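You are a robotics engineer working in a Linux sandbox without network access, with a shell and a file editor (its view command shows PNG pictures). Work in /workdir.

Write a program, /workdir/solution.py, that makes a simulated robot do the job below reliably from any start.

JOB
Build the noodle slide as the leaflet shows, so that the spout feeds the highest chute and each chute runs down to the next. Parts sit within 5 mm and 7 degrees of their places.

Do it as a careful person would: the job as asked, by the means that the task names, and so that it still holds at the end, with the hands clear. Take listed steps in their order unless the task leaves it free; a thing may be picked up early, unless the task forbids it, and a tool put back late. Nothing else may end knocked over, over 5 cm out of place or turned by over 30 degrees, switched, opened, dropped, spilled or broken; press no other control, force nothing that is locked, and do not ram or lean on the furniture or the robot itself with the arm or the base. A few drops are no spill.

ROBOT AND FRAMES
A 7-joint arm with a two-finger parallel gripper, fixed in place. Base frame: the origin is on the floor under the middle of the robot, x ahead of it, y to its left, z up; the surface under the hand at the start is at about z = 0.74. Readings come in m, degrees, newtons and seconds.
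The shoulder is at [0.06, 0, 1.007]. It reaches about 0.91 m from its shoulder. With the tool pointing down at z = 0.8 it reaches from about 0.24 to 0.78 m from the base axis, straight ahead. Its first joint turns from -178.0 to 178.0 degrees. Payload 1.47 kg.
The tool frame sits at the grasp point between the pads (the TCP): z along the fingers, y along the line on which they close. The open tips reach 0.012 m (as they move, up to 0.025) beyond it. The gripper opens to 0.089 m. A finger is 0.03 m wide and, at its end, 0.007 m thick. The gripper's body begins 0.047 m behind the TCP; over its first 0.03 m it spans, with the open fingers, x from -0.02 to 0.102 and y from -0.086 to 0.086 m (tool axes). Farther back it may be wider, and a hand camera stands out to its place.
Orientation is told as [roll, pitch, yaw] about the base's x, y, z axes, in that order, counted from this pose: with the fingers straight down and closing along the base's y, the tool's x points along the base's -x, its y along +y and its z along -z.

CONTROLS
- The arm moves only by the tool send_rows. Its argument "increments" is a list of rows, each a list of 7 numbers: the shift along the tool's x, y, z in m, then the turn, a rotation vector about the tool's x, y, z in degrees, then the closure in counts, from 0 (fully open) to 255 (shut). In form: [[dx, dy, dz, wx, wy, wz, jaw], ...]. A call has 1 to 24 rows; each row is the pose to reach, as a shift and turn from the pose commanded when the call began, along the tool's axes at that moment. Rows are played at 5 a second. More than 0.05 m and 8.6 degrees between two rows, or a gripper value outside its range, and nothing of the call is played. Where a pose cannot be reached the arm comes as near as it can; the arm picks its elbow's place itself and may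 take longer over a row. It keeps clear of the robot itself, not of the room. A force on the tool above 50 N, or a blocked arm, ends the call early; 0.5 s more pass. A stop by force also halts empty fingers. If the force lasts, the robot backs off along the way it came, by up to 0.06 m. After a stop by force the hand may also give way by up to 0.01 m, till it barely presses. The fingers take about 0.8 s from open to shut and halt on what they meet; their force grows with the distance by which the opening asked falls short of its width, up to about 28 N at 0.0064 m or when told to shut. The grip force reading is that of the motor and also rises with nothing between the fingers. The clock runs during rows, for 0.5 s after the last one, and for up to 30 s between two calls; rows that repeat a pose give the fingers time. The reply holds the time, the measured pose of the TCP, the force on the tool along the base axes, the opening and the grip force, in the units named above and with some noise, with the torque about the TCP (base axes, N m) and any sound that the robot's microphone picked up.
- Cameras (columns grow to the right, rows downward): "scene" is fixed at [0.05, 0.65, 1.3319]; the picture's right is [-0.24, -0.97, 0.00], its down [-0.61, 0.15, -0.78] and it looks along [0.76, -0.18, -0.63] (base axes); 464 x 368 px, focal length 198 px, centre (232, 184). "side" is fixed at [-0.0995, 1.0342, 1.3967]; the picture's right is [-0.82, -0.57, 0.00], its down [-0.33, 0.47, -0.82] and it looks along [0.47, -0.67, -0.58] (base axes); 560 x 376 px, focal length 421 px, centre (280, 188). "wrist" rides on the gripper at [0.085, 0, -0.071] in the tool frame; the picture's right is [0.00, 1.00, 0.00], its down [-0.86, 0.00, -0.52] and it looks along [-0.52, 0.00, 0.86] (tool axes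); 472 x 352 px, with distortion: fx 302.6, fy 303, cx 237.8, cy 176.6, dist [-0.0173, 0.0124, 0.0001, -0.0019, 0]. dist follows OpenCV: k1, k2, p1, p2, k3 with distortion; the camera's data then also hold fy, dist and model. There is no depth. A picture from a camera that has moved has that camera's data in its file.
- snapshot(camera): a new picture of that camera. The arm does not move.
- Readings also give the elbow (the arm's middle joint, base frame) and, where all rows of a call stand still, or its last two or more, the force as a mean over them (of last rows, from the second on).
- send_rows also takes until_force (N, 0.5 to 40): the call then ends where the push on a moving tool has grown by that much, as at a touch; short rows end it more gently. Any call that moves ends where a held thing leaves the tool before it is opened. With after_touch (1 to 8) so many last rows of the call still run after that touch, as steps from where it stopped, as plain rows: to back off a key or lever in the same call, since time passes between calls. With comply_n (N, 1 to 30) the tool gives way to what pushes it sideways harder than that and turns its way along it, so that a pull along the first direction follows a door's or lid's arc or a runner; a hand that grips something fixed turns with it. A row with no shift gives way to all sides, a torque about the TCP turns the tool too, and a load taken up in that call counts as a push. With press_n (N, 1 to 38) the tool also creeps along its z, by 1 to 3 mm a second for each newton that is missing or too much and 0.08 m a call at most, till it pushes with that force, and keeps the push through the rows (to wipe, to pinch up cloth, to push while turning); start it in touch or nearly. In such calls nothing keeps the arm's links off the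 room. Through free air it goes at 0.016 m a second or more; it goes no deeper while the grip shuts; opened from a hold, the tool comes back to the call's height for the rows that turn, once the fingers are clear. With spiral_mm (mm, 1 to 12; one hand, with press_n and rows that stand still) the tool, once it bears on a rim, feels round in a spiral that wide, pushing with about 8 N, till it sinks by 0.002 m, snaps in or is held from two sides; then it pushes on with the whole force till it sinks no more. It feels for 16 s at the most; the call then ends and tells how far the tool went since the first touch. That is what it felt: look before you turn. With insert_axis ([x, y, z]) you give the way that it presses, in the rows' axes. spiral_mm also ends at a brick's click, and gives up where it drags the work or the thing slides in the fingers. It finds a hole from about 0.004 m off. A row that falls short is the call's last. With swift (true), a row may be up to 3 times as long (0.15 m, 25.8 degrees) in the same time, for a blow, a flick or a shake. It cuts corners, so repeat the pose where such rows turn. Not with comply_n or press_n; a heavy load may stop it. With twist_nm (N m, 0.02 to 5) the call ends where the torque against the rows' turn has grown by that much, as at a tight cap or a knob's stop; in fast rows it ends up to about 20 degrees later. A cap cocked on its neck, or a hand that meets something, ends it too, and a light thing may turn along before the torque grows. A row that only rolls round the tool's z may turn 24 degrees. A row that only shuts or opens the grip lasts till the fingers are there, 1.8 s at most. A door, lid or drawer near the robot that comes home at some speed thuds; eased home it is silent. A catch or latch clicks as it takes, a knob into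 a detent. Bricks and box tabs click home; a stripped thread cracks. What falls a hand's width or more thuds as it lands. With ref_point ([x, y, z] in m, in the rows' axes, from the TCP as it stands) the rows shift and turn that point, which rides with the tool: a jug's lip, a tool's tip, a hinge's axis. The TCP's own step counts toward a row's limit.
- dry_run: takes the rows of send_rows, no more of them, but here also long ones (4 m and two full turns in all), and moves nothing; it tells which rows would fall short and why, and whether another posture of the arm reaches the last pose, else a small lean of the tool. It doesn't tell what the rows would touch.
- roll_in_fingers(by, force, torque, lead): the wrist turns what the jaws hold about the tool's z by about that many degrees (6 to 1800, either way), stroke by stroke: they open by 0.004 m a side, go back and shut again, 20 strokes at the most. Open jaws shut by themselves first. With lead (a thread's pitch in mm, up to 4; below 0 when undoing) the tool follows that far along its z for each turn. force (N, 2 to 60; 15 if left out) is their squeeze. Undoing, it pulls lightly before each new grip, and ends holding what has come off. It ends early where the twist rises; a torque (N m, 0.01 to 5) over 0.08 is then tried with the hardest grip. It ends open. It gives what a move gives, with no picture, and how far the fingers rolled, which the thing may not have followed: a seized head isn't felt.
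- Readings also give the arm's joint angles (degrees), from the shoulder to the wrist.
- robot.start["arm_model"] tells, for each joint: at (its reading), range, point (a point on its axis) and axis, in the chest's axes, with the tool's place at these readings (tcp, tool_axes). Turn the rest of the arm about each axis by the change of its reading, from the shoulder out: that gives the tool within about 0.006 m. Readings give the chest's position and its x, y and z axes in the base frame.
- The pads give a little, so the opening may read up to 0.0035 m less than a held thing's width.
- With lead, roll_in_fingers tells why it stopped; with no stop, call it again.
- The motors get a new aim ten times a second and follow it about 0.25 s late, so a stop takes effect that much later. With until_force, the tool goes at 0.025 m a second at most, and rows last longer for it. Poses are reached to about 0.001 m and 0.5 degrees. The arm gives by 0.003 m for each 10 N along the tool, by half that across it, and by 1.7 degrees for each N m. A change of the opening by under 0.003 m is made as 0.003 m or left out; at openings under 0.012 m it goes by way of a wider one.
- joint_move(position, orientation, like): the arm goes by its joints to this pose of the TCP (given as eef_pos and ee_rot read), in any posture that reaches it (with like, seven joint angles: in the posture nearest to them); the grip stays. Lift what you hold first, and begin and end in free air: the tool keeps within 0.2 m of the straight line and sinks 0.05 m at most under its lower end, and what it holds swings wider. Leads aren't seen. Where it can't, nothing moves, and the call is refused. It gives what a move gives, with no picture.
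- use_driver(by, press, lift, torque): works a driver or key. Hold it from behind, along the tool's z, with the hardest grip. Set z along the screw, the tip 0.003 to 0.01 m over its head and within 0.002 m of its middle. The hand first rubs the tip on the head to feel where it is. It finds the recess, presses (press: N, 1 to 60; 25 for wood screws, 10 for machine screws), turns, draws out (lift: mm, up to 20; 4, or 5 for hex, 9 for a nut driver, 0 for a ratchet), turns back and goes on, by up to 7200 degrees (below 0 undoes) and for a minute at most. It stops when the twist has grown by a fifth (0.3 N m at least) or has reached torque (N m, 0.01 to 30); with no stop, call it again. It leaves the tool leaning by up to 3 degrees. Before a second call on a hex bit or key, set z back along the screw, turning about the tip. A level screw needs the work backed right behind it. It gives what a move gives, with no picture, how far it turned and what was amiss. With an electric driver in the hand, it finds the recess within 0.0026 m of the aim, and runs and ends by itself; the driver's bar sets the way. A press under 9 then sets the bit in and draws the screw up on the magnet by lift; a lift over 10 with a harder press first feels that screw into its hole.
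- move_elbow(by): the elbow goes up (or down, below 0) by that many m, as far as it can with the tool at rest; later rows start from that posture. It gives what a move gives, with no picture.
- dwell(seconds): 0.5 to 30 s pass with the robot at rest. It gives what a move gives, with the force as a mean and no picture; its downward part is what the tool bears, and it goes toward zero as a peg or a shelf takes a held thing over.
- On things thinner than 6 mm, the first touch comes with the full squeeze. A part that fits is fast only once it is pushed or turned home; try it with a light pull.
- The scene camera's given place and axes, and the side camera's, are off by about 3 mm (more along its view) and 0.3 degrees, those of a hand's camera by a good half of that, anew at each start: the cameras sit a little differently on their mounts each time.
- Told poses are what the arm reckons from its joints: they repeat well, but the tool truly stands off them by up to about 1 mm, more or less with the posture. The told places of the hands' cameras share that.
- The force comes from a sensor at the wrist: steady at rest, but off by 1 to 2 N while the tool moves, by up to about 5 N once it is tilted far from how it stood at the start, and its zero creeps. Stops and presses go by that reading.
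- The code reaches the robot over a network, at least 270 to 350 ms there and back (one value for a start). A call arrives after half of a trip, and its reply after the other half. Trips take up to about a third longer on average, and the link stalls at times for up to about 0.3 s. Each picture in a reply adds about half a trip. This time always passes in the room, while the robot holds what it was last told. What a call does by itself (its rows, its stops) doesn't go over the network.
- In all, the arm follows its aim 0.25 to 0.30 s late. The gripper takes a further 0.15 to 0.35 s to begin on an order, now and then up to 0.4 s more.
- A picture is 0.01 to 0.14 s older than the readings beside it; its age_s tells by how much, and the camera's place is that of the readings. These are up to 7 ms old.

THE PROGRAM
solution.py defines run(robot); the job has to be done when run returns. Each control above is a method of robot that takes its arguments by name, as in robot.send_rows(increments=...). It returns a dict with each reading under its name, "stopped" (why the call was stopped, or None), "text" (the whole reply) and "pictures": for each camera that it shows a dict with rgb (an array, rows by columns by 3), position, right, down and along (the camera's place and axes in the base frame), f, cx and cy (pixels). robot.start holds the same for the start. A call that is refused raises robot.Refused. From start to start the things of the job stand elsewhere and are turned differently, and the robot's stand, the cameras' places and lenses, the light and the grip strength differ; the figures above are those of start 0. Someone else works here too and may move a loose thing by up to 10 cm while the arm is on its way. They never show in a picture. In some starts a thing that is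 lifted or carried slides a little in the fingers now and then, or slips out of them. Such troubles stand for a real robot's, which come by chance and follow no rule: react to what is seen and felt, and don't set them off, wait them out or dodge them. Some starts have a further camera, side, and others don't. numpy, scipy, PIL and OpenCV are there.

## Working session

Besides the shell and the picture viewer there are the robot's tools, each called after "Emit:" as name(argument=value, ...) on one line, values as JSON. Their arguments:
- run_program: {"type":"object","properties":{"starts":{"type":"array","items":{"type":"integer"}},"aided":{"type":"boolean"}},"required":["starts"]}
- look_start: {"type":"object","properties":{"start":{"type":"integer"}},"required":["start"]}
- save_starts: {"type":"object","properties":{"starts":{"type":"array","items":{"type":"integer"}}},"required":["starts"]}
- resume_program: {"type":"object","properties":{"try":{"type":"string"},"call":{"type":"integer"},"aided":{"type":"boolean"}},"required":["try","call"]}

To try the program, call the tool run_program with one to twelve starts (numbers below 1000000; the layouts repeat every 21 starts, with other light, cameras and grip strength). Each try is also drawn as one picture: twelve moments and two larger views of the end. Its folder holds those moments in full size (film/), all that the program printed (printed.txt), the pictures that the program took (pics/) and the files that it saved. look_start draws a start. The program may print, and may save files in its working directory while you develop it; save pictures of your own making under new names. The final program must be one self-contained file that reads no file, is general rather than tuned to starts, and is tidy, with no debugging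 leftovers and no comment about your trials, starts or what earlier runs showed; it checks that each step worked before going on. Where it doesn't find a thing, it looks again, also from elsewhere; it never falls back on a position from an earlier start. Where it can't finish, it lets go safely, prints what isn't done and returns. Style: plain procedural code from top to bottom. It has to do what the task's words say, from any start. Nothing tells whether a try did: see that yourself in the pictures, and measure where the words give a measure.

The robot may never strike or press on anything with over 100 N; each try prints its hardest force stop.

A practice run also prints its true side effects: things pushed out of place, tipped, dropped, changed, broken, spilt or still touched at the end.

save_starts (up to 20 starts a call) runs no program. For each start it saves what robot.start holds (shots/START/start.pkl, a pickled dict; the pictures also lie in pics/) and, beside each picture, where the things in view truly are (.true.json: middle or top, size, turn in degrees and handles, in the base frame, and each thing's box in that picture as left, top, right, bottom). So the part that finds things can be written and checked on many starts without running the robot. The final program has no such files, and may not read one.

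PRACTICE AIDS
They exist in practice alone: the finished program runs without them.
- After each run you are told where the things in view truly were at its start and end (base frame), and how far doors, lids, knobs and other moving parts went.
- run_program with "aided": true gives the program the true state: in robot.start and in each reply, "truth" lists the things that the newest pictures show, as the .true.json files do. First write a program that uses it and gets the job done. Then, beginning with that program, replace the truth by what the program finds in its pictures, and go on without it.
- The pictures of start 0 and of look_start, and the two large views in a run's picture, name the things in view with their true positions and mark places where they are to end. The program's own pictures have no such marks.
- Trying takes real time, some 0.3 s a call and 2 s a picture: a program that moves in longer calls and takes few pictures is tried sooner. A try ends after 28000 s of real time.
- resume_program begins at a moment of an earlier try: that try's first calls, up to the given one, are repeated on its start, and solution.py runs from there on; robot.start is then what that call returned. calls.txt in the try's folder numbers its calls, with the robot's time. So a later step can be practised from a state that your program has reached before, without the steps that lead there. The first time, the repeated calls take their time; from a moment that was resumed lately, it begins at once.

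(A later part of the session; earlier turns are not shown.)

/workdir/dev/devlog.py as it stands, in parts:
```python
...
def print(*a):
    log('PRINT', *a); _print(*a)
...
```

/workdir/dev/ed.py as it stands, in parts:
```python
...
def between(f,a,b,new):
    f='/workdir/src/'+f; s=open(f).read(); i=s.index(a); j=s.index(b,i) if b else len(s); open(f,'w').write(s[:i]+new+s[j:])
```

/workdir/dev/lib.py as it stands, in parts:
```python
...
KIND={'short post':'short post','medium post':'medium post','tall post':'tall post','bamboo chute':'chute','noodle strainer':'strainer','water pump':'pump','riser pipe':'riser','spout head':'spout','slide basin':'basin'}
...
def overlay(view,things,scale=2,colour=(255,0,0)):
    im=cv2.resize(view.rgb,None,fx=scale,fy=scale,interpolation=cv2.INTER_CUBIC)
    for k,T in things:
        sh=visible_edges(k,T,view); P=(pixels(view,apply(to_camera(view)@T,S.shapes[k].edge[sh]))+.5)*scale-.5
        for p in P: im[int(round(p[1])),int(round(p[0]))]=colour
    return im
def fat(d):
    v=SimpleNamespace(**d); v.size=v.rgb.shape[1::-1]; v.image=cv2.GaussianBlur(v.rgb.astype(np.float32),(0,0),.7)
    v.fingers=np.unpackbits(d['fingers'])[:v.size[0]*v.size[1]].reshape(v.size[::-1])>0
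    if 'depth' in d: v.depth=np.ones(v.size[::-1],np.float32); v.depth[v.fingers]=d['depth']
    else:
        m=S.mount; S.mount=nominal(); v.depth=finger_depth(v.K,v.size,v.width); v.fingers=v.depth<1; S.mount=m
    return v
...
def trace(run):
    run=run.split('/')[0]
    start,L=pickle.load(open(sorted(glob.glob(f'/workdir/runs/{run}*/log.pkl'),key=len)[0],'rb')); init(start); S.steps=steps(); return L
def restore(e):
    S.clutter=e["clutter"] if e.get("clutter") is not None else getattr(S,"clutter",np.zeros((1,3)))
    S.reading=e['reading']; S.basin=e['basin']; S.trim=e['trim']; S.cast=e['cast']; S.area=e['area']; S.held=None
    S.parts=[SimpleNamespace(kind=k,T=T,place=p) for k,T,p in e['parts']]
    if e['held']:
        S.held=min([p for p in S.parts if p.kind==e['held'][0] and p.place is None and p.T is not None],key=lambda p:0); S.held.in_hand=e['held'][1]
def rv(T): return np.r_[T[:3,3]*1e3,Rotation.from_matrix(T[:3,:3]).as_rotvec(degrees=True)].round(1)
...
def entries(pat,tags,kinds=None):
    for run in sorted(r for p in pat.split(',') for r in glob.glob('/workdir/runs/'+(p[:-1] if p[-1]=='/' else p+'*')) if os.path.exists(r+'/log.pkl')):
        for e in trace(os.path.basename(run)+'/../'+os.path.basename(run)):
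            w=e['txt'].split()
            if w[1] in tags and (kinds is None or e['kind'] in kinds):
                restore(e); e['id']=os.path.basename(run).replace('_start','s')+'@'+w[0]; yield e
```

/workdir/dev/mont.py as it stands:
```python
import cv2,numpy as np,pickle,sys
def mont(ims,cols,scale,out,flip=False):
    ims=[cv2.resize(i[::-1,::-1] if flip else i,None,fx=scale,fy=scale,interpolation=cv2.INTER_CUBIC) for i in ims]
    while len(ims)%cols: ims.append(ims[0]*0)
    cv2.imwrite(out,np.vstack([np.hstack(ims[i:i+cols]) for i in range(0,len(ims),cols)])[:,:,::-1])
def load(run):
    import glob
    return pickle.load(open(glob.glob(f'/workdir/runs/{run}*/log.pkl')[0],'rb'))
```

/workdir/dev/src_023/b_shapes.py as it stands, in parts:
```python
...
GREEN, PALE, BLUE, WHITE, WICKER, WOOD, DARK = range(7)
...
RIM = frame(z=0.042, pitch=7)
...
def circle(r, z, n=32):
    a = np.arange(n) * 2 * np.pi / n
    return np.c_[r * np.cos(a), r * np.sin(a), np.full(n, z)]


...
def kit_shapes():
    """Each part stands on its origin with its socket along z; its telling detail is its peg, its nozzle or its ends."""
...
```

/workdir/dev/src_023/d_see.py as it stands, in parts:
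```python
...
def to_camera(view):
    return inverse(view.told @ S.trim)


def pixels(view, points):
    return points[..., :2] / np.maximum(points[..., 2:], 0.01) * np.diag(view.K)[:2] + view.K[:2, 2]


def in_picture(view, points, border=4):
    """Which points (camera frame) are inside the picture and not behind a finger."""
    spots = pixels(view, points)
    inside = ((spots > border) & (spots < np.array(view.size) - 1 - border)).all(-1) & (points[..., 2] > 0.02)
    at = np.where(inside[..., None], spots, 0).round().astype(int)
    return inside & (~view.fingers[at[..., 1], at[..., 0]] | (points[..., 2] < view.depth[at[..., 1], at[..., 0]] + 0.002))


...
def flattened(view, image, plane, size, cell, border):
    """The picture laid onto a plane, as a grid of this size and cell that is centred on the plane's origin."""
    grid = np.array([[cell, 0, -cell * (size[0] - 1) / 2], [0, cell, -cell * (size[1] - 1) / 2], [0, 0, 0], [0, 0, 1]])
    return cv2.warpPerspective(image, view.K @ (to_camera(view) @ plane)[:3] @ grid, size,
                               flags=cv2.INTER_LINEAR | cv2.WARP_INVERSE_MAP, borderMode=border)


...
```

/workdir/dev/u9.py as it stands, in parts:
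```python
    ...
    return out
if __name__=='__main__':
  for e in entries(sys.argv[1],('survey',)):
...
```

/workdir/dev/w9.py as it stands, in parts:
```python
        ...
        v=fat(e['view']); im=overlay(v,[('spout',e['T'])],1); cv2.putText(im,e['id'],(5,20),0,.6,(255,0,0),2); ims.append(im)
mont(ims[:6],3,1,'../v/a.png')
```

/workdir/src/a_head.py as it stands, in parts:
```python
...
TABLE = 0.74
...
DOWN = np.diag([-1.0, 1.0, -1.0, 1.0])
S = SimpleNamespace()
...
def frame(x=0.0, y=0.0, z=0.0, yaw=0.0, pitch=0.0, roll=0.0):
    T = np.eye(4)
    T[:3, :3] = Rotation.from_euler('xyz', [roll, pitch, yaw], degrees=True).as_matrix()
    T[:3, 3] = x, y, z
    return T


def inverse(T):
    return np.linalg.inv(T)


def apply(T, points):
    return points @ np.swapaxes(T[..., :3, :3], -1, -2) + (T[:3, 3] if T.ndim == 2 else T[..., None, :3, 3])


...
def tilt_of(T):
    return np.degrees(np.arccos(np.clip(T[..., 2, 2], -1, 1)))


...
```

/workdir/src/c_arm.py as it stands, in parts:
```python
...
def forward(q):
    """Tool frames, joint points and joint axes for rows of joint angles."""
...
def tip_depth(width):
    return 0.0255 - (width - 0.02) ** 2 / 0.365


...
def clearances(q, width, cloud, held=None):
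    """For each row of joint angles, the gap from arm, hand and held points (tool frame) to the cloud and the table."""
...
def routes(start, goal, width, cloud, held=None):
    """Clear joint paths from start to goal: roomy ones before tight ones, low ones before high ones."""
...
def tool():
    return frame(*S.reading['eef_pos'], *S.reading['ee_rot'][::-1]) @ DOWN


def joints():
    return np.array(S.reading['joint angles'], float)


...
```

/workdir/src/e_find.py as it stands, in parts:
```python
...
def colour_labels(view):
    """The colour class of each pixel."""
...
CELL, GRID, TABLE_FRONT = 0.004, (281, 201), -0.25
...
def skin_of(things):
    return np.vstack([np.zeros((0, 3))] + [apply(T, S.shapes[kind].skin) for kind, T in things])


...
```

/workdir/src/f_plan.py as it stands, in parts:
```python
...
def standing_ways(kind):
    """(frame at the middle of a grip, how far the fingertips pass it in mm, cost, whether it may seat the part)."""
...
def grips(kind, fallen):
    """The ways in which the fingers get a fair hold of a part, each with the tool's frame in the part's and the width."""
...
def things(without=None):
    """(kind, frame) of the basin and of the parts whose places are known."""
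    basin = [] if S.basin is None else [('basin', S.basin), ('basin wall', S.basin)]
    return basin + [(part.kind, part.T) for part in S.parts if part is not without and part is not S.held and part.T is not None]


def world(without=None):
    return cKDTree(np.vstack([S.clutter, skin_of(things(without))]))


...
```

```bash
cd /workdir/dev; grep -h "== " ../runs/027_start61/trace.txt | paste -sd'|' | cut -c1-900; cat > w10.py <<'E'
from lib import *
ims=[]
for e in entries('027_start61/',('held','hand','put'),('chute',)):
    t=int(e['txt'].split()[0])
    if 420<t<600 and not 500<t<570 and e['T'] is not None:
        v=fat(e['view']); im=overlay(v,[('chute',e['T'])],1); cv2.putText(im,e['txt'][:22],(5,20),0,.6,(255,0,0),2); ims.append(im)
        if e['held']: print(e['txt'][:30],rv(inverse(RIM)@inverse(e['held'][1])@DOWN),joints(), 180-tilt_of(tool()))
mont(ims[:6],3,1,'../v/a.png')
# hoop history in 63
L=trace('027_start63'); last={}
for e in L:
    for t in e['truth'] or []:
        if t['name']=='plate hoop' and (abs(t['centre'][2]-.776)>.002 or t['tilt']>2):
            k=np.round(t['centre'],2).tolist()
            if k!=last: print(e['txt'][:50],np.round(t['centre'],3),t['tilt']); last=k
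E
python w10.py
```

```text
 115 == strainer seat price 0.6 grip 0.0| 159 == pump seat price 6.8 grip 5.8| 202 == short post seat price 0.9 grip 0.0| 259 == medium post seat price 0.0 grip 0.0| 308 == tall post seat price 0.4 grip 0.2| 354 == chute on the short post seat price 0.4 grip 0.2| 404 == chute on the medium post seat price 4.8 grip 3.1| 512 == chute on the medium post seat price 0.2 grip 0.0| 572 == chute on the tall post move price 17.0 grip 6.8
 429 held 0.70 w 38.3/39.3  er [-41.2   1.    5.  -15.  -20.    2.9] [ 50.9  69.5  -2.5  43.5   2.8  47.4 129. ] 19.677090640156734
 440 hand 0.44 slid 10.4 err [ [-42.3   0.8   5.  -15.5 -25.    3.1] [17.9 49.7  4.5 49.2 14.8 88.8 15.8] 19.69314486976438
 448 hand 0.57 slid 58.0 err [ [-54.9   2.9  13.7 -15.  -46.7  10. ] [-2.6 47.9  5.7 70.2 18.9 71.7 19.9] 23.668288789088535
 460 hand 0.45 slid 56.5 err [ [-46.8   0.8   4.3 -18.1 -26.4   4.2] [-14.1  19.5  22.  141.7  -2.  -21.4 144.8] 42.214872444947474
 470 hand 0.57 slid 55.8 err [ [-55.    3.7  13.2 -17.9 -46.6  11.3] [-4.3 49.7  6.6 67.8 20.6 73.3 17.2] 26.491396312876105
 596 held 0.69 w 32.7/34.1 mov [ -39.8    6.9    2.     0.8  -71.4 -164.7] [ 48.2  78.4 -10.4  40.  -22.5  21.7 -55.4] 45.303036883645944
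1204 hand 0.66 slid 20.8 err [3, -4, 5] yaw -3 til [ 0.524 -0.015  0.777] 20
1204 hand 0.66 slid 20.8 err [3, -4, 5] yaw -3 til [ 0.564 -0.024  0.757] 75
1213 hand 0.69 slid 25.6 err [-3, -1, 5] yaw 1 til [ 0.524 -0.015  0.777] 20
1213 hand 0.69 slid 25.6 err [-3, -1, 5] yaw 1 til [ 0.564 -0.024  0.757] 75
1222 hand 0.69 slid 25.1 err [1, -3, 6] yaw -2 til [ 0.524 -0.015  0.777] 20
1222 hand 0.69 slid 25.1 err [1, -3, 6] yaw -2 til [ 0.564 -0.024  0.757] 75
1226 line  [ 0.524 -0.015  0.777] 20
1226 line  [ 0.564 -0.024  0.757] 75
1228 line stopped in row 6: the force on the tool  [ 0.524 -0.015  0.777] 20
1228 gap 3.1  [ 0.564 -0.024  0.757] 75
1228 gap 3.1  [ 0.524 -0.015  0.777] 20
1232 line  [ 0.564 -0.024  0.757] 75
1234 note chute 0.30 lost err [11, -20, -2] yaw 19 [ 0.524 -0.015  0.777] 20
1234 note chute 0.30 lost err [11, -20, -2] yaw 19 [ 0.564 -0.024  0.757] 75
1234 put [ 0.524 -0.015  0.777] 20
1234 put [ 0.564 -0.024  0.757] 75
1234 PRINT the chute did not stay in its place [ 0.524 -0.015  0.777] 20
1234 PRINT the chute did not stay in its place [ 0.564 -0.024  0.757] 75
1236 line  [ 0.524 -0.015  0.777] 20
1236 line  [ 0.564 -0.024  0.757] 75
1293 note chute 0.22 lost err [-66, -9, 0] yaw 177 [ 0.524 -0.015  0.777] 20
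1293 note chute 0.22 lost err [-66, -9, 0] yaw 177 [ 0.564 -0.024  0.757] 75
1293 near [ 0.524 -0.015  0.777] 20
1293 near [ 0.564 -0.024  0.757] 75
1293 PRINT the chute is not where it was [ 0.524 -0.015  0.777] 20
1293 PRINT the chute is not where it was [ 0.564 -0.024  0.757] 75
1296 line  [ 0.524 -0.015  0.777] 20
1296 line  [ 0.564 -0.024  0.757] 75
1354 note chute 0.74 loose err [-1, -1, -1] yaw -0 [ 0.524 -0.015  0.777] 20
1354 near err [-1, -1, 0] yaw -0 tilt 0/0 [ 0.564 -0.024  0.757] 75
1354 near err [-1, -1, 0] yaw -0 tilt 0/0 [ 0.524 -0.015  0.777] 20
1357 line  [ 0.564 -0.024  0.757] 75
1357 line  [ 0.524 -0.015  0.777] 20
1358 there 0.75 err [0, -1, -1] yaw -0 tilt 0/0 [ 0.564 -0.024  0.757] 75
1358 there 0.75 err [0, -1, -1] yaw -0 tilt 0/0 [ 0.524 -0.015  0.777] 20
1362 line  [ 0.564 -0.024  0.757] 75
1362 line  [ 0.524 -0.015  0.777] 20
1363 there 0.68 err [0, -1, 0] yaw -0 tilt 0/0 [ 0.564 -0.024  0.757] 75
1363 there 0.68 err [0, -1, 0] yaw -0 tilt 0/0 [ 0.524 -0.015  0.777] 20
1367 held 0.68 w 39.7/39.9  err [-1, 0, 0] yaw 0 t [ 0.564 -0.024  0.757] 75
1367 held 0.68 w 39.7/39.9  err [-1, 0, 0] yaw 0 t [ 0.524 -0.015  0.777] 20
1370 line  [ 0.564 -0.024  0.757] 75
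1370 line  [ 0.524 -0.015  0.777] 20
1401 note riser 0.64 loose err [0, 0, -1] yaw -1 t [ 0.564 -0.024  0.757] 75
1401 near err [0, 0, 0] yaw -1 tilt 0/0 [ 0.524 -0.015  0.777] 20
1401 near err [0, 0, 0] yaw -1 tilt 0/0 [ 0.564 -0.024  0.757] 75
1404 line  [ 0.524 -0.015  0.777] 20
1404 line  [ 0.564 -0.024  0.757] 75
1405 there 0.67 err [0, 0, 0] yaw -1 tilt 0/0 [ 0.524 -0.015  0.777] 20
1405 there 0.67 err [0, 0, 0] yaw -1 tilt 0/0 [ 0.564 -0.024  0.757] 75
1408 line  [ 0.524 -0.015  0.777] 20
1408 line  [ 0.564 -0.024  0.757] 75
1410 there 0.66 err [0, 0, 0] yaw -1 tilt 0/0 [ 0.524 -0.015  0.777] 20
1410 there 0.66 err [0, 0, 0] yaw -1 tilt 0/0 [ 0.564 -0.024  0.757] 75
1414 held 0.68 w 21.8/22.2  err [-1, -1, 0] yaw -1 [ 0.524 -0.015  0.777] 20
1414 held 0.68 w 21.8/22.2  err [-1, -1, 0] yaw -1 [ 0.564 -0.024  0.757] 75
1416 line  [ 0.524 -0.015  0.777] 20
1416 line  [ 0.564 -0.024  0.757] 75
```

View /workdir/v/a.png

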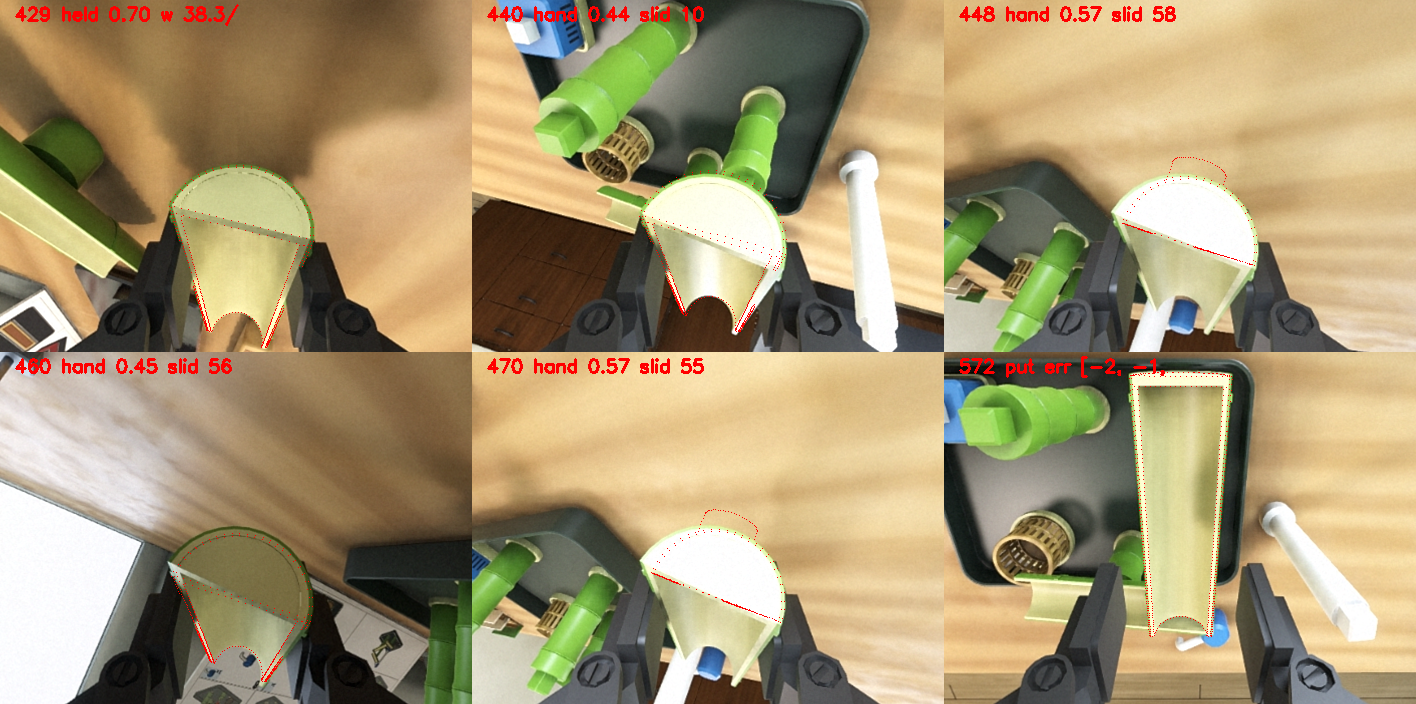

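```bash
cd /workdir/dev; cat > w11.py <<'E'
from lib import *
L=trace('027_start63'); ims=[]
for e in L:
    if e['clutter'] is not None: C=e['clutter']
    t=int(e['txt'].split()[0])
    if 1120<t<1236 and e['view'] and e['txt'].split()[1] in('held','hand','put') and t not in(1213,1222):
        restore(e); v=fat(e['view']); im=overlay(v,[('chute',e['T'])] if e['T'] is not None else [],1)
        P=apply(to_camera(v),C); P=pixels(v,P[in_picture(v,P)]).round().astype(int); im[P[:,1],P[:,0]]=(0,0,255)
        cv2.putText(im,e['txt'][:22],(5,20),0,.6,(255,0,0),2); ims.append(im); print(e['txt'][:20],rv(tool()),joints(),None if e['T'] is None else rv(e['T']))
mont(ims[:6],3,1,'../v/a.png')
m=(abs(C[:,1]+.015)<.08)&(C[:,0]>.45)&(C[:,0]<.65); print(C[m].min(0),C[m].max(0))
E
python w11.py; awk '($2>1192 && $2<1206)' ../runs/027_start63/calls.txt | paste -sd'|'
```

```text
1149 held 0.64 w 42. [661.6  15.3 778.   75.8 160.4   5.6] [  -0.6   36.4    1.7   99.7    1.7   40.2 -130. ] [650.1   0.6 755.9 -82.2  32.4 -35.7]
1155 hand 0.66 slid  [571.4  94.9 820.   56.1 169.4   8.8] [   6.5   18.8    2.8  120.     5.7   37.5 -138.7] [564.3  78.8 796.9 -82.   21.3 -25.3]
1167 put err [1, 0,  [570.5  91.1 827.6  56.5 170.7   7.2] [   5.8   18.5    3.2  118.4    4.7   41.1 -138.1] [563.3  78.1 757.  -83.7  21.9 -24.8]
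1193 held 0.80 w 3.5 [534.1 168.4 772.1 143.3  71.9 -41.5] [ 28.5  43.8  -3.2  86.8 -12.4  78.8 -22.1] [563.6  77.6 756.9 -83.3  21.6 -24.3]
1204 hand 0.66 slid  [602.1 171.3 845.2 148.  -44.8  76.8] [ 38.2  20.3 -11.7 123.8 -91.6  36.2 141.5] [ 589.3   96.3  788.    15.7  -26.8 -120.9]
1234 put [584.8 174.6 852.7 166.6 -47.9  45.3] [ 22.5  14.8  -1.9 125.7 -48.8  23.1  95.5] None
[ 0.4763 -0.095   0.75  ] [0.5963 0.035  0.82  ]
605 1193.3 s dwell|606 1193.7 s snapshot|607 1195.8 s send_rows|608 1197.5 s joint_move|609 1202.3 s joint_move|610 1203.8 s dwell|611 1204.2 s snapshot
```

View /workdir/v/a.png

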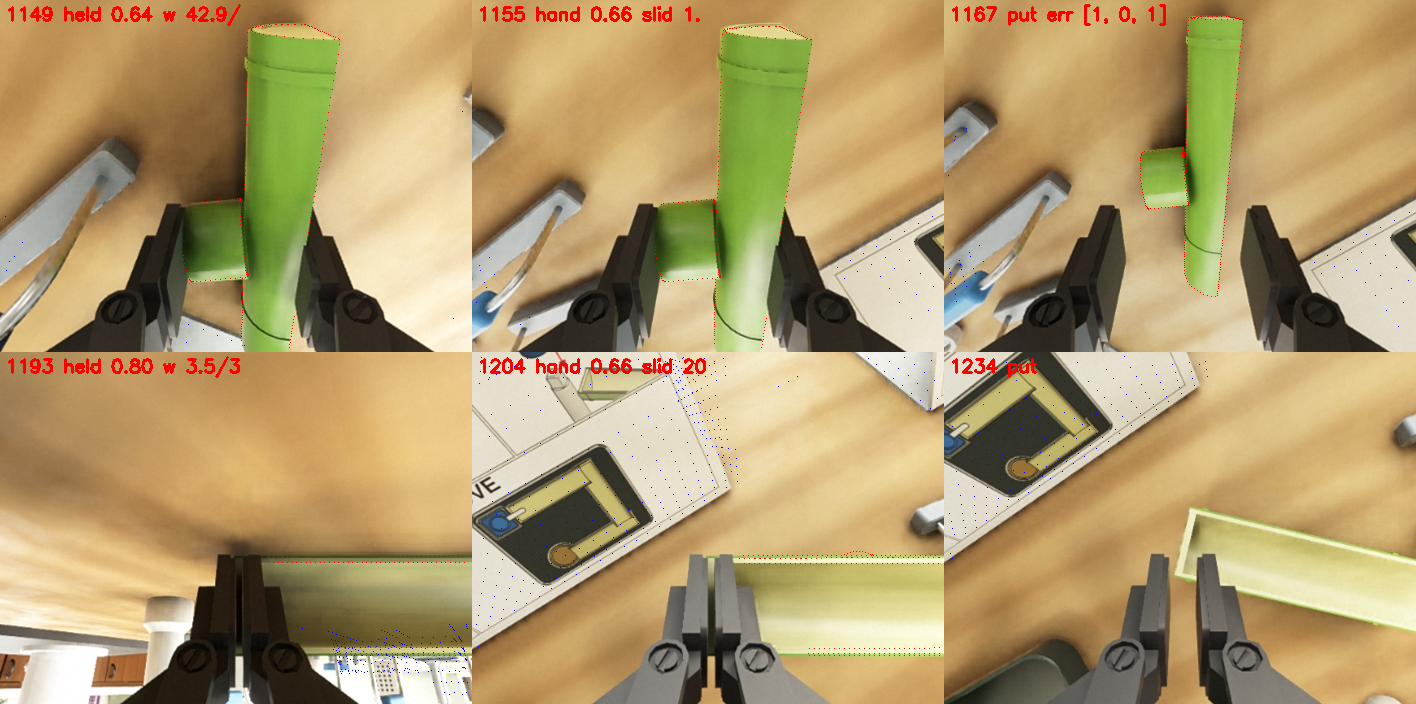

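```bash
cd /workdir/dev; cat > w12.py <<'E'
from lib import *
L=trace('027_start63')
for e in L:
    if e['clutter'] is not None: S.clutter=e['clutter']
    if e['txt'].startswith('1196 line'): A=e
    if e['txt'].startswith('1204 hand'): B=e
    if e['txt'].startswith('1149 held'): H=[t for t in e['truth'] if t['name']=='plate hoop']
print([(np.round(t['centre'],3).tolist(),np.round(t['size'],3).tolist()) for t in H][:6])
restore(B); goal=joints(); restore(A); start=joints(); kind,ih=A['held']
S.held=min([p for p in S.parts if p.kind==kind and p.place is None],key=lambda p:np.linalg.norm(p.T[:3,3]-(tool()@ih)[:3,3])); S.held.in_hand=ih
held=apply(ih,S.shapes[kind].skin[::3]); cloud=world(); w=S.reading['grip_width']
path=next(routes(start,goal,w,cloud,held)); print(start,[p.round(1) for p in path])
hoops=cKDTree(np.vstack([t['centre']+np.random.default_rng(0).uniform(-.5,.5,(3000,3))*t['size'] for t in H]))
qs=np.linspace(path[-2],goal,15)
print(np.round(list(clearances(qs,w,cloud,held)),3)); S.floor=0; print(np.round(list(clearances(qs,w,hoops,held)),3))
print(np.round([apply(T,held).min(0) for T in forward(qs)[0]],3).T)
E
python w12.py
```

```text
[([0.599, -0.034, 0.776], [0.016, 0.1, 0.073]), ([0.538, -0.015, 0.776], [0.016, 0.1, 0.073]), ([0.486, -0.015, 0.776], [0.016, 0.1, 0.073]), ([0.434, -0.015, 0.776], [0.016, 0.1, 0.073]), ([0.382, -0.015, 0.776], [0.016, 0.1, 0.073])]
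[ 28.5  42.1  -3.2  86.6 -12.4  80.7 -22.5] [array([ 28.7,  38.6,  -3.3,  85.5, -12.4,  85.2, -23.4]), array([ 38.2,  20.3, -11.7, 123.8, -91.6,  36.2, 141.5])]
[0.04  0.04  0.037 0.036 0.036 0.04  0.04  0.04  0.04  0.04  0.04  0.04  0.04  0.04  0.04 ]
[0.04  0.035 0.031 0.033 0.04  0.04  0.04  0.04  0.04  0.04  0.036 0.033 0.033 0.009 0.002]
[[ 0.513  0.526  0.539  0.551  0.564  0.57   0.572  0.575  0.572  0.564  0.556  0.549  0.542  0.533  0.522]
 [ 0.054  0.029  0.01  -0.004 -0.012 -0.017 -0.019 -0.02  -0.018 -0.015 -0.009 -0.003  0.006  0.017  0.031]
 [ 0.798  0.8    0.804  0.809  0.814  0.82   0.825  0.828  0.829  0.83   0.829  0.823  0.809  0.795  0.78 ]]
```

```bash
cd /workdir/dev; cat > w13.py <<'E'
from lib import *
def hullview(C,truth,area,name):
    im=np.full((300,440,3),235,np.uint8); I=inverse(area)
    px=lambda p:tuple((np.array([220,150])+apply(I,np.array(p,float))[:2]*[1,-1]*350).round().astype(int).tolist())
    for p in C[np.argsort(C[:,2])]:
        h=min(1,(p[2]-TABLE)/.12); cv2.circle(im,px(p),2,(int(255*h),int(200*(1-abs(2*h-1))),int(255*(1-h))),-1)
    for t in truth:
        if t['name'] not in KIND:
            T=frame(*t['centre'],t['yaw']); s=np.array(t['size'])/2
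            cv2.polylines(im,[np.array([px(apply(T,s*k)) for k in ([1,1,0],[1,-1,0],[-1,-1,0],[-1,1,0])])],True,(0,0,0),1)
    cv2.putText(im,name,(2,14),0,.5,(0,0,0),1); return im
def alltruth(L):
    out=[]
    for e in L[:60]:
        for t in e['truth'] or []:
            if not any(np.linalg.norm(np.array(t['centre'])-u['centre'])<.005 for u in out): out.append(t)
    return out
if __name__=='__main__':
  ims=[]
  for s in (63,61,62,65,67,70):
    L=trace('027_start%d'%s); e=next(e for e in L if e['clutter'] is not None)
    ims.append(hullview(e['clutter'],alltruth(L),e['area'],str(s)))
  mont(ims,3,1.2,'../v/a.png')
E
python w13.py
```

```text
(no output)
```

View /workdir/v/a.png

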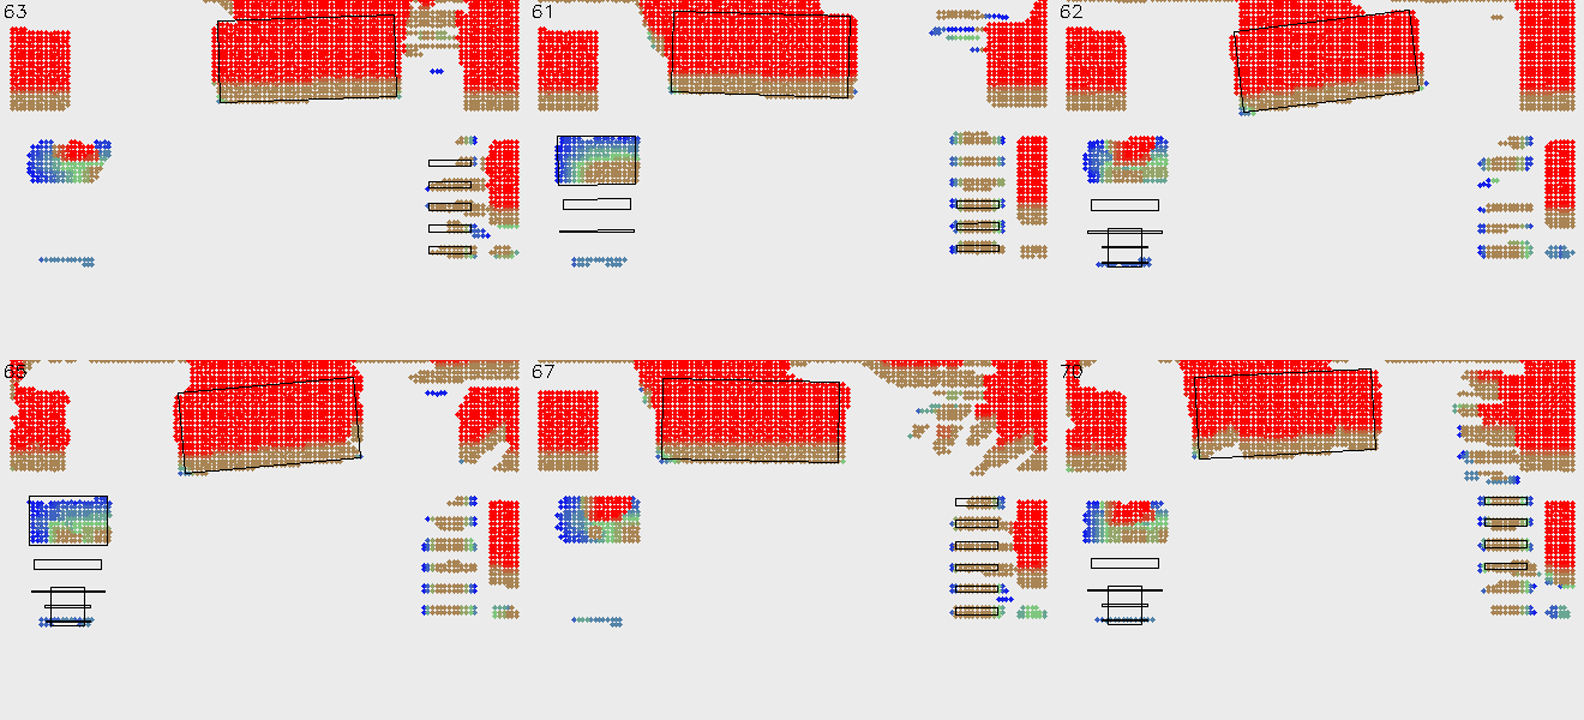

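```bash
cd /workdir/dev; cat > w14.py <<'E'
from w13 import *
import lib
size, cell, heights = (121, 91), 0.01, np.arange(0.01, 0.28, 0.01)
def counts_(views,things_):
    B=K=N=0
    for view in views:
        labels = colour_labels(view)
        bare = np.isin(labels, (WOOD, WICKER)) | ((labels == PALE) & (view.image[..., 0] > 240))
        bare = cv2.morphologyEx(bare.astype(np.uint8), cv2.MORPH_OPEN, np.ones((5, 5), np.uint8))
        _, patches, stats, _ = cv2.connectedComponentsWithStats(bare)
        bare[stats[patches, cv2.CC_STAT_AREA] < 600] = 0
        known=bare.copy()
        for kind, T in things_:
            corners = apply(to_camera(view) @ T, S.shapes[kind].skin[::3])
            if corners[:, 2].min() > 0.03:
                outline = cv2.convexHull(pixels(view, corners).round().astype(np.int32))
                cv2.polylines(cv2.fillConvexPoly(known, outline, 1), [outline], True, 1, 9)
        im=np.dstack([cv2.erode(m * ~view.fingers, np.ones((3, 3), np.uint8)).astype(np.float32) for m in (bare,known,bare*0+1)])
        f=np.array([flattened(view, im, S.area @ frame(z=z), size, cell, cv2.BORDER_CONSTANT) > 0.9 for z in heights])
        B=B+f[...,0]; K=K+f[...,1]; N=N+f[...,2]
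    return B,K,N
D=[]
for run in sorted(glob.glob('/workdir/runs/027*')+glob.glob('/workdir/runs/022*')+glob.glob('/workdir/runs/023*')):
    L=trace(os.path.basename(run)); e=next(e for e in L if e['clutter'] is not None); restore(e)
    views=[fat(v) for v in e['views'][:-4]]
    D.append((run[-2:],counts_(views,things()[1:]),things()[1:],S.area,alltruth(L)))
pickle.dump(D,open('/tmp/hull.pkl','wb'))
E
python w14.py; cat > w15.py <<'E'
from w13 import *
S.shapes=kit_shapes(); D=pickle.load(open('/tmp/hull.pkl','rb'))
ims=[]
for name,(B,K,N),th,area,tr in D:
    if name in('63','62','65'):
        for A in (B[0]/np.maximum(N[0],1),K[0]/np.maximum(N[0],1),N[0]/12):
            im=cv2.applyColorMap((np.clip(A,0,1)[::-1]*255).astype(np.uint8),cv2.COLORMAP_JET)[:,:,::-1]; ims.append(cv2.resize(im,None,fx=4,fy=4,interpolation=cv2.INTER_NEAREST)[:300])
mont(ims,3,1,'../v/a.png')
E
python w15.py
```

```text
(no output)
```

View /workdir/v/a.png

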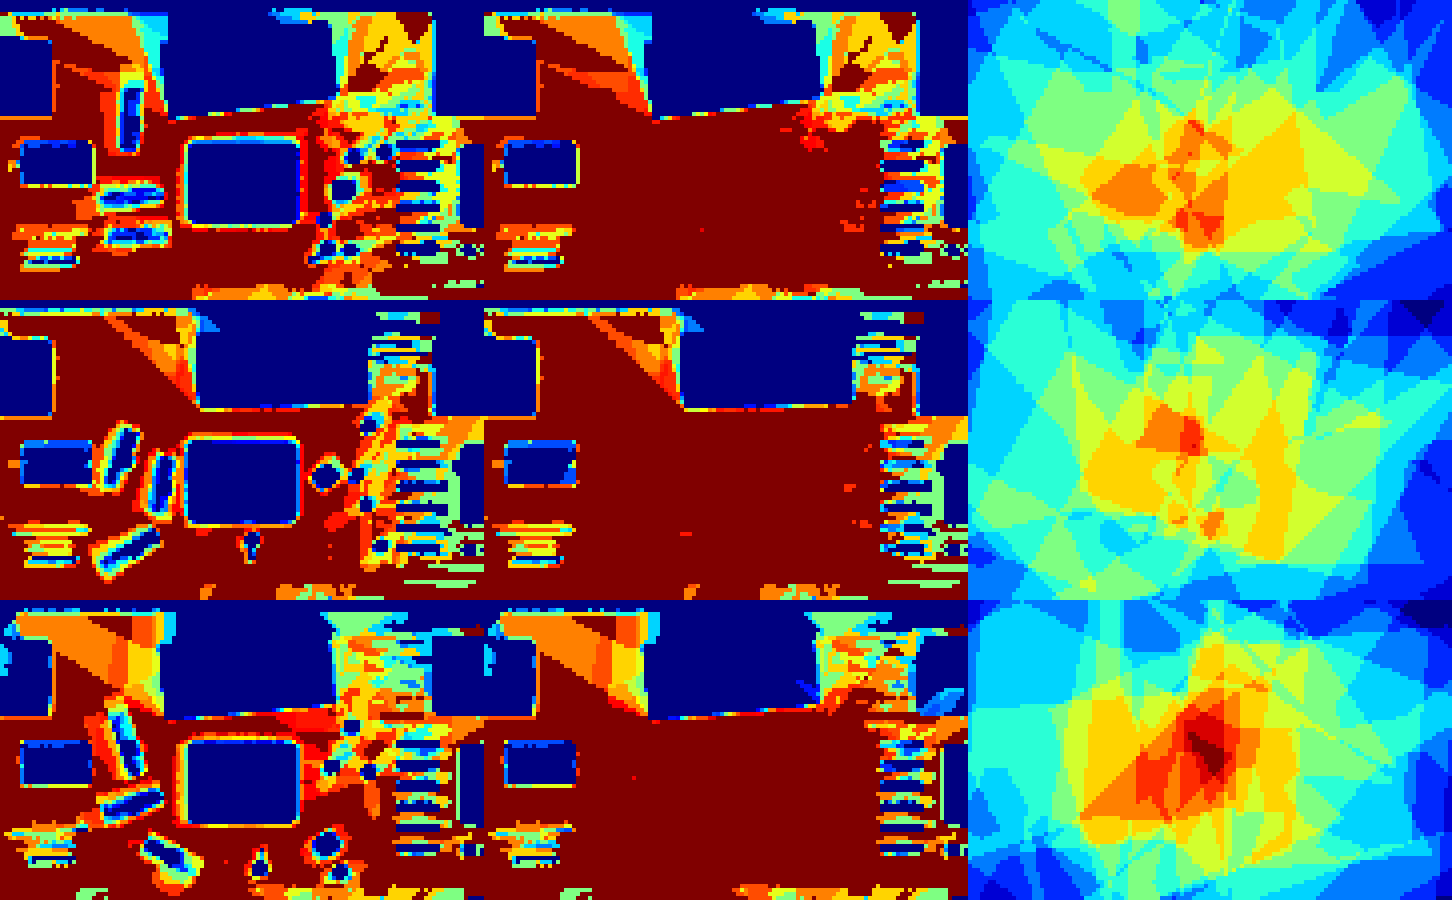

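```bash
cd /workdir/dev; cat > /tmp/e.py <<'E'
import sys; sys.path.insert(0,'/workdir/dev')
from ed import *
between('e_find.py','def map_clutter',None,'''def bare_wood(view, known):
    """Where the view shows the bare table or one of the known things."""
    labels = colour_labels(view)
    bare = np.isin(labels, (WOOD, WICKER)) | ((labels == PALE) & (view.image[..., 0] > 240))
    bare = cv2.morphologyEx(bare.astype(np.uint8), cv2.MORPH_OPEN, np.ones((5, 5), np.uint8))
    _, patches, stats, _ = cv2.connectedComponentsWithStats(bare)
    bare[stats[patches, cv2.CC_STAT_AREA] < 600] = 0
    for kind, T in known:
        corners = apply(to_camera(view) @ T, S.shapes[kind].skin[::3])
        if corners[:, 2].min() > 0.03:
            outline = cv2.convexHull(pixels(view, corners).round().astype(np.int32))
            cv2.polylines(cv2.fillConvexPoly(bare, outline, 1), [outline], True, 1, 9)
    return bare


def map_clutter(views, known):
    """Points that wrap whatever else stands on the table: the space through which few views see bare wood."""
    size, cell, heights, votes = (121, 91), 0.01, np.arange(0.01, 0.28, 0.01), 0
    for view in views:
        marks = np.dstack([bare_wood(view, known) * ~view.fingers, ~view.fingers]).astype(np.float32)
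        marks = cv2.erode(marks, np.ones((3, 3), np.uint8))
        votes += np.array([flattened(view, marks, S.area @ frame(z=z), size, cell, cv2.BORDER_CONSTANT) > 0.9 for z in heights])
    share = votes[..., 0] / np.maximum(1, votes[..., 1])
    y, x = np.mgrid[:size[1], :size[0]]
    ground = apply(S.area, np.stack([x - size[0] // 2, y - size[1] // 2, 0 * x], -1) * cell)
    over_table = (y > size[1] // 2 + TABLE_FRONT / cell) & (np.linalg.norm(ground[..., :2], axis=-1) > 0.24)
    apart = cKDTree(skin_of(known)[:, :2]).query(ground[..., :2])[0] > 0.04
    taken = ndimage.binary_dilation((share[0] <= 0.5 * apart) & over_table, np.ones((1, 3)))
    depth = (y - np.maximum.accumulate(np.where(taken, 0, y), 0)) * cell
    tops = ((share <= 0.2 * apart) * heights[:, None, None] * (heights[:, None, None] <= np.maximum(0.085, 1.45 * depth + 0.01))).max(0)
    solid = heights[:, None, None] <= np.maximum(0.025, ndimage.maximum_filter(tops * taken, 3)) * taken
    k, j, i = np.nonzero(solid & ~ndimage.binary_erosion(np.pad(solid, [(1, 0), (0, 0), (0, 0)], 'edge'))[1:])
    return ground[j, i] + heights[k, None] * [0, 0, 1]
''')
between('f_plan.py',"        return [(RIM @ frame(x / 1000, roll=roll)","    height, depths =",'''        across = [(RIM @ frame(x / 1000, yaw=yaw, pitch=pitch), depth, abs(x) / 40 + (pitch / 25) ** 2 + (14 - depth) / 6, True)
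                  for x in (0, -20, 20, -40, 40, -58, 58) for yaw in (0, 180) for pitch in pitches for depth in (14, 6)]
        on_wall = [(RIM @ frame(x / 1000, np.sign(roll) * 0.018, roll=roll) @ frame(yaw=yaw, pitch=pitch),
                    (34 * abs(np.sin(np.radians(roll))) - 2 - 15 * abs(np.sin(np.radians(pitch)))) / np.cos(np.radians(pitch)),
                    1 + abs(x) / 40 + (pitch / 25) ** 2 + abs(abs(roll) - 30) / 10, False)
                   for x in (0, -20, 20, -40, 40, -55, 55) for yaw in (0, 180) for pitch in pitches[:11] for roll in (-25, 25, -35, 35, -45, 45)]
        return across + on_wall
''')
E
python /tmp/e.py; cat > w16.py <<'E'
from w13 import *
trace('027_start61')
G=grips('chute',False); print(len(G),len(standing_ways('chute')))
import collections
ims=[]
for g in G:
    a=inverse(RIM)@g.at
    if not g.seats and abs(apply(a,np.array([0,0,tip_depth(g.width)]))[0])<.002 and abs(a[0,2])<.01 and a[0,0]<0: print(rv(a),round(g.width*1e3,1))
print(collections.Counter((g.seats,round(g.width*1e3)) for g in G))
for s in (63,61,62,65,67,70):
    L=trace('027_start%d'%s); e=next(e for e in L if e['clutter'] is not None); restore(e)
    C=map_clutter([fat(v) for v in e['views'][:-4]],things()[1:]); im=hullview(C,alltruth(L),e['area'],str(s))
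    for p in skin_of(things())[::5]: cv2.circle(im,tuple((np.array([220,150])+apply(inverse(e['area']),p)[:2]*[1,-1]*350).round().astype(int).tolist()),0,(90,90,90),-1)
    ims.append(im)
mont(ims,3,1.1,'../v/a.png')
E
python w16.py
```

```text
649 1288
[   0.     5.5  -10.3    0.  -171.7   54.1] 53.0
[   0.     0.6  -18.4    0.  -166.3   68.9] 54.5
[  -0.    -0.5  -18.3   -0.  -166.3  -68.9] 54.8
Counter({(True, 40): 293, (False, 38): 160, (False, 36): 109, (False, 55): 51, (False, 39): 12, (False, 54): 8, (False, 53): 6, (False, 40): 5, (False, 37): 4, (False, 42): 1})
```

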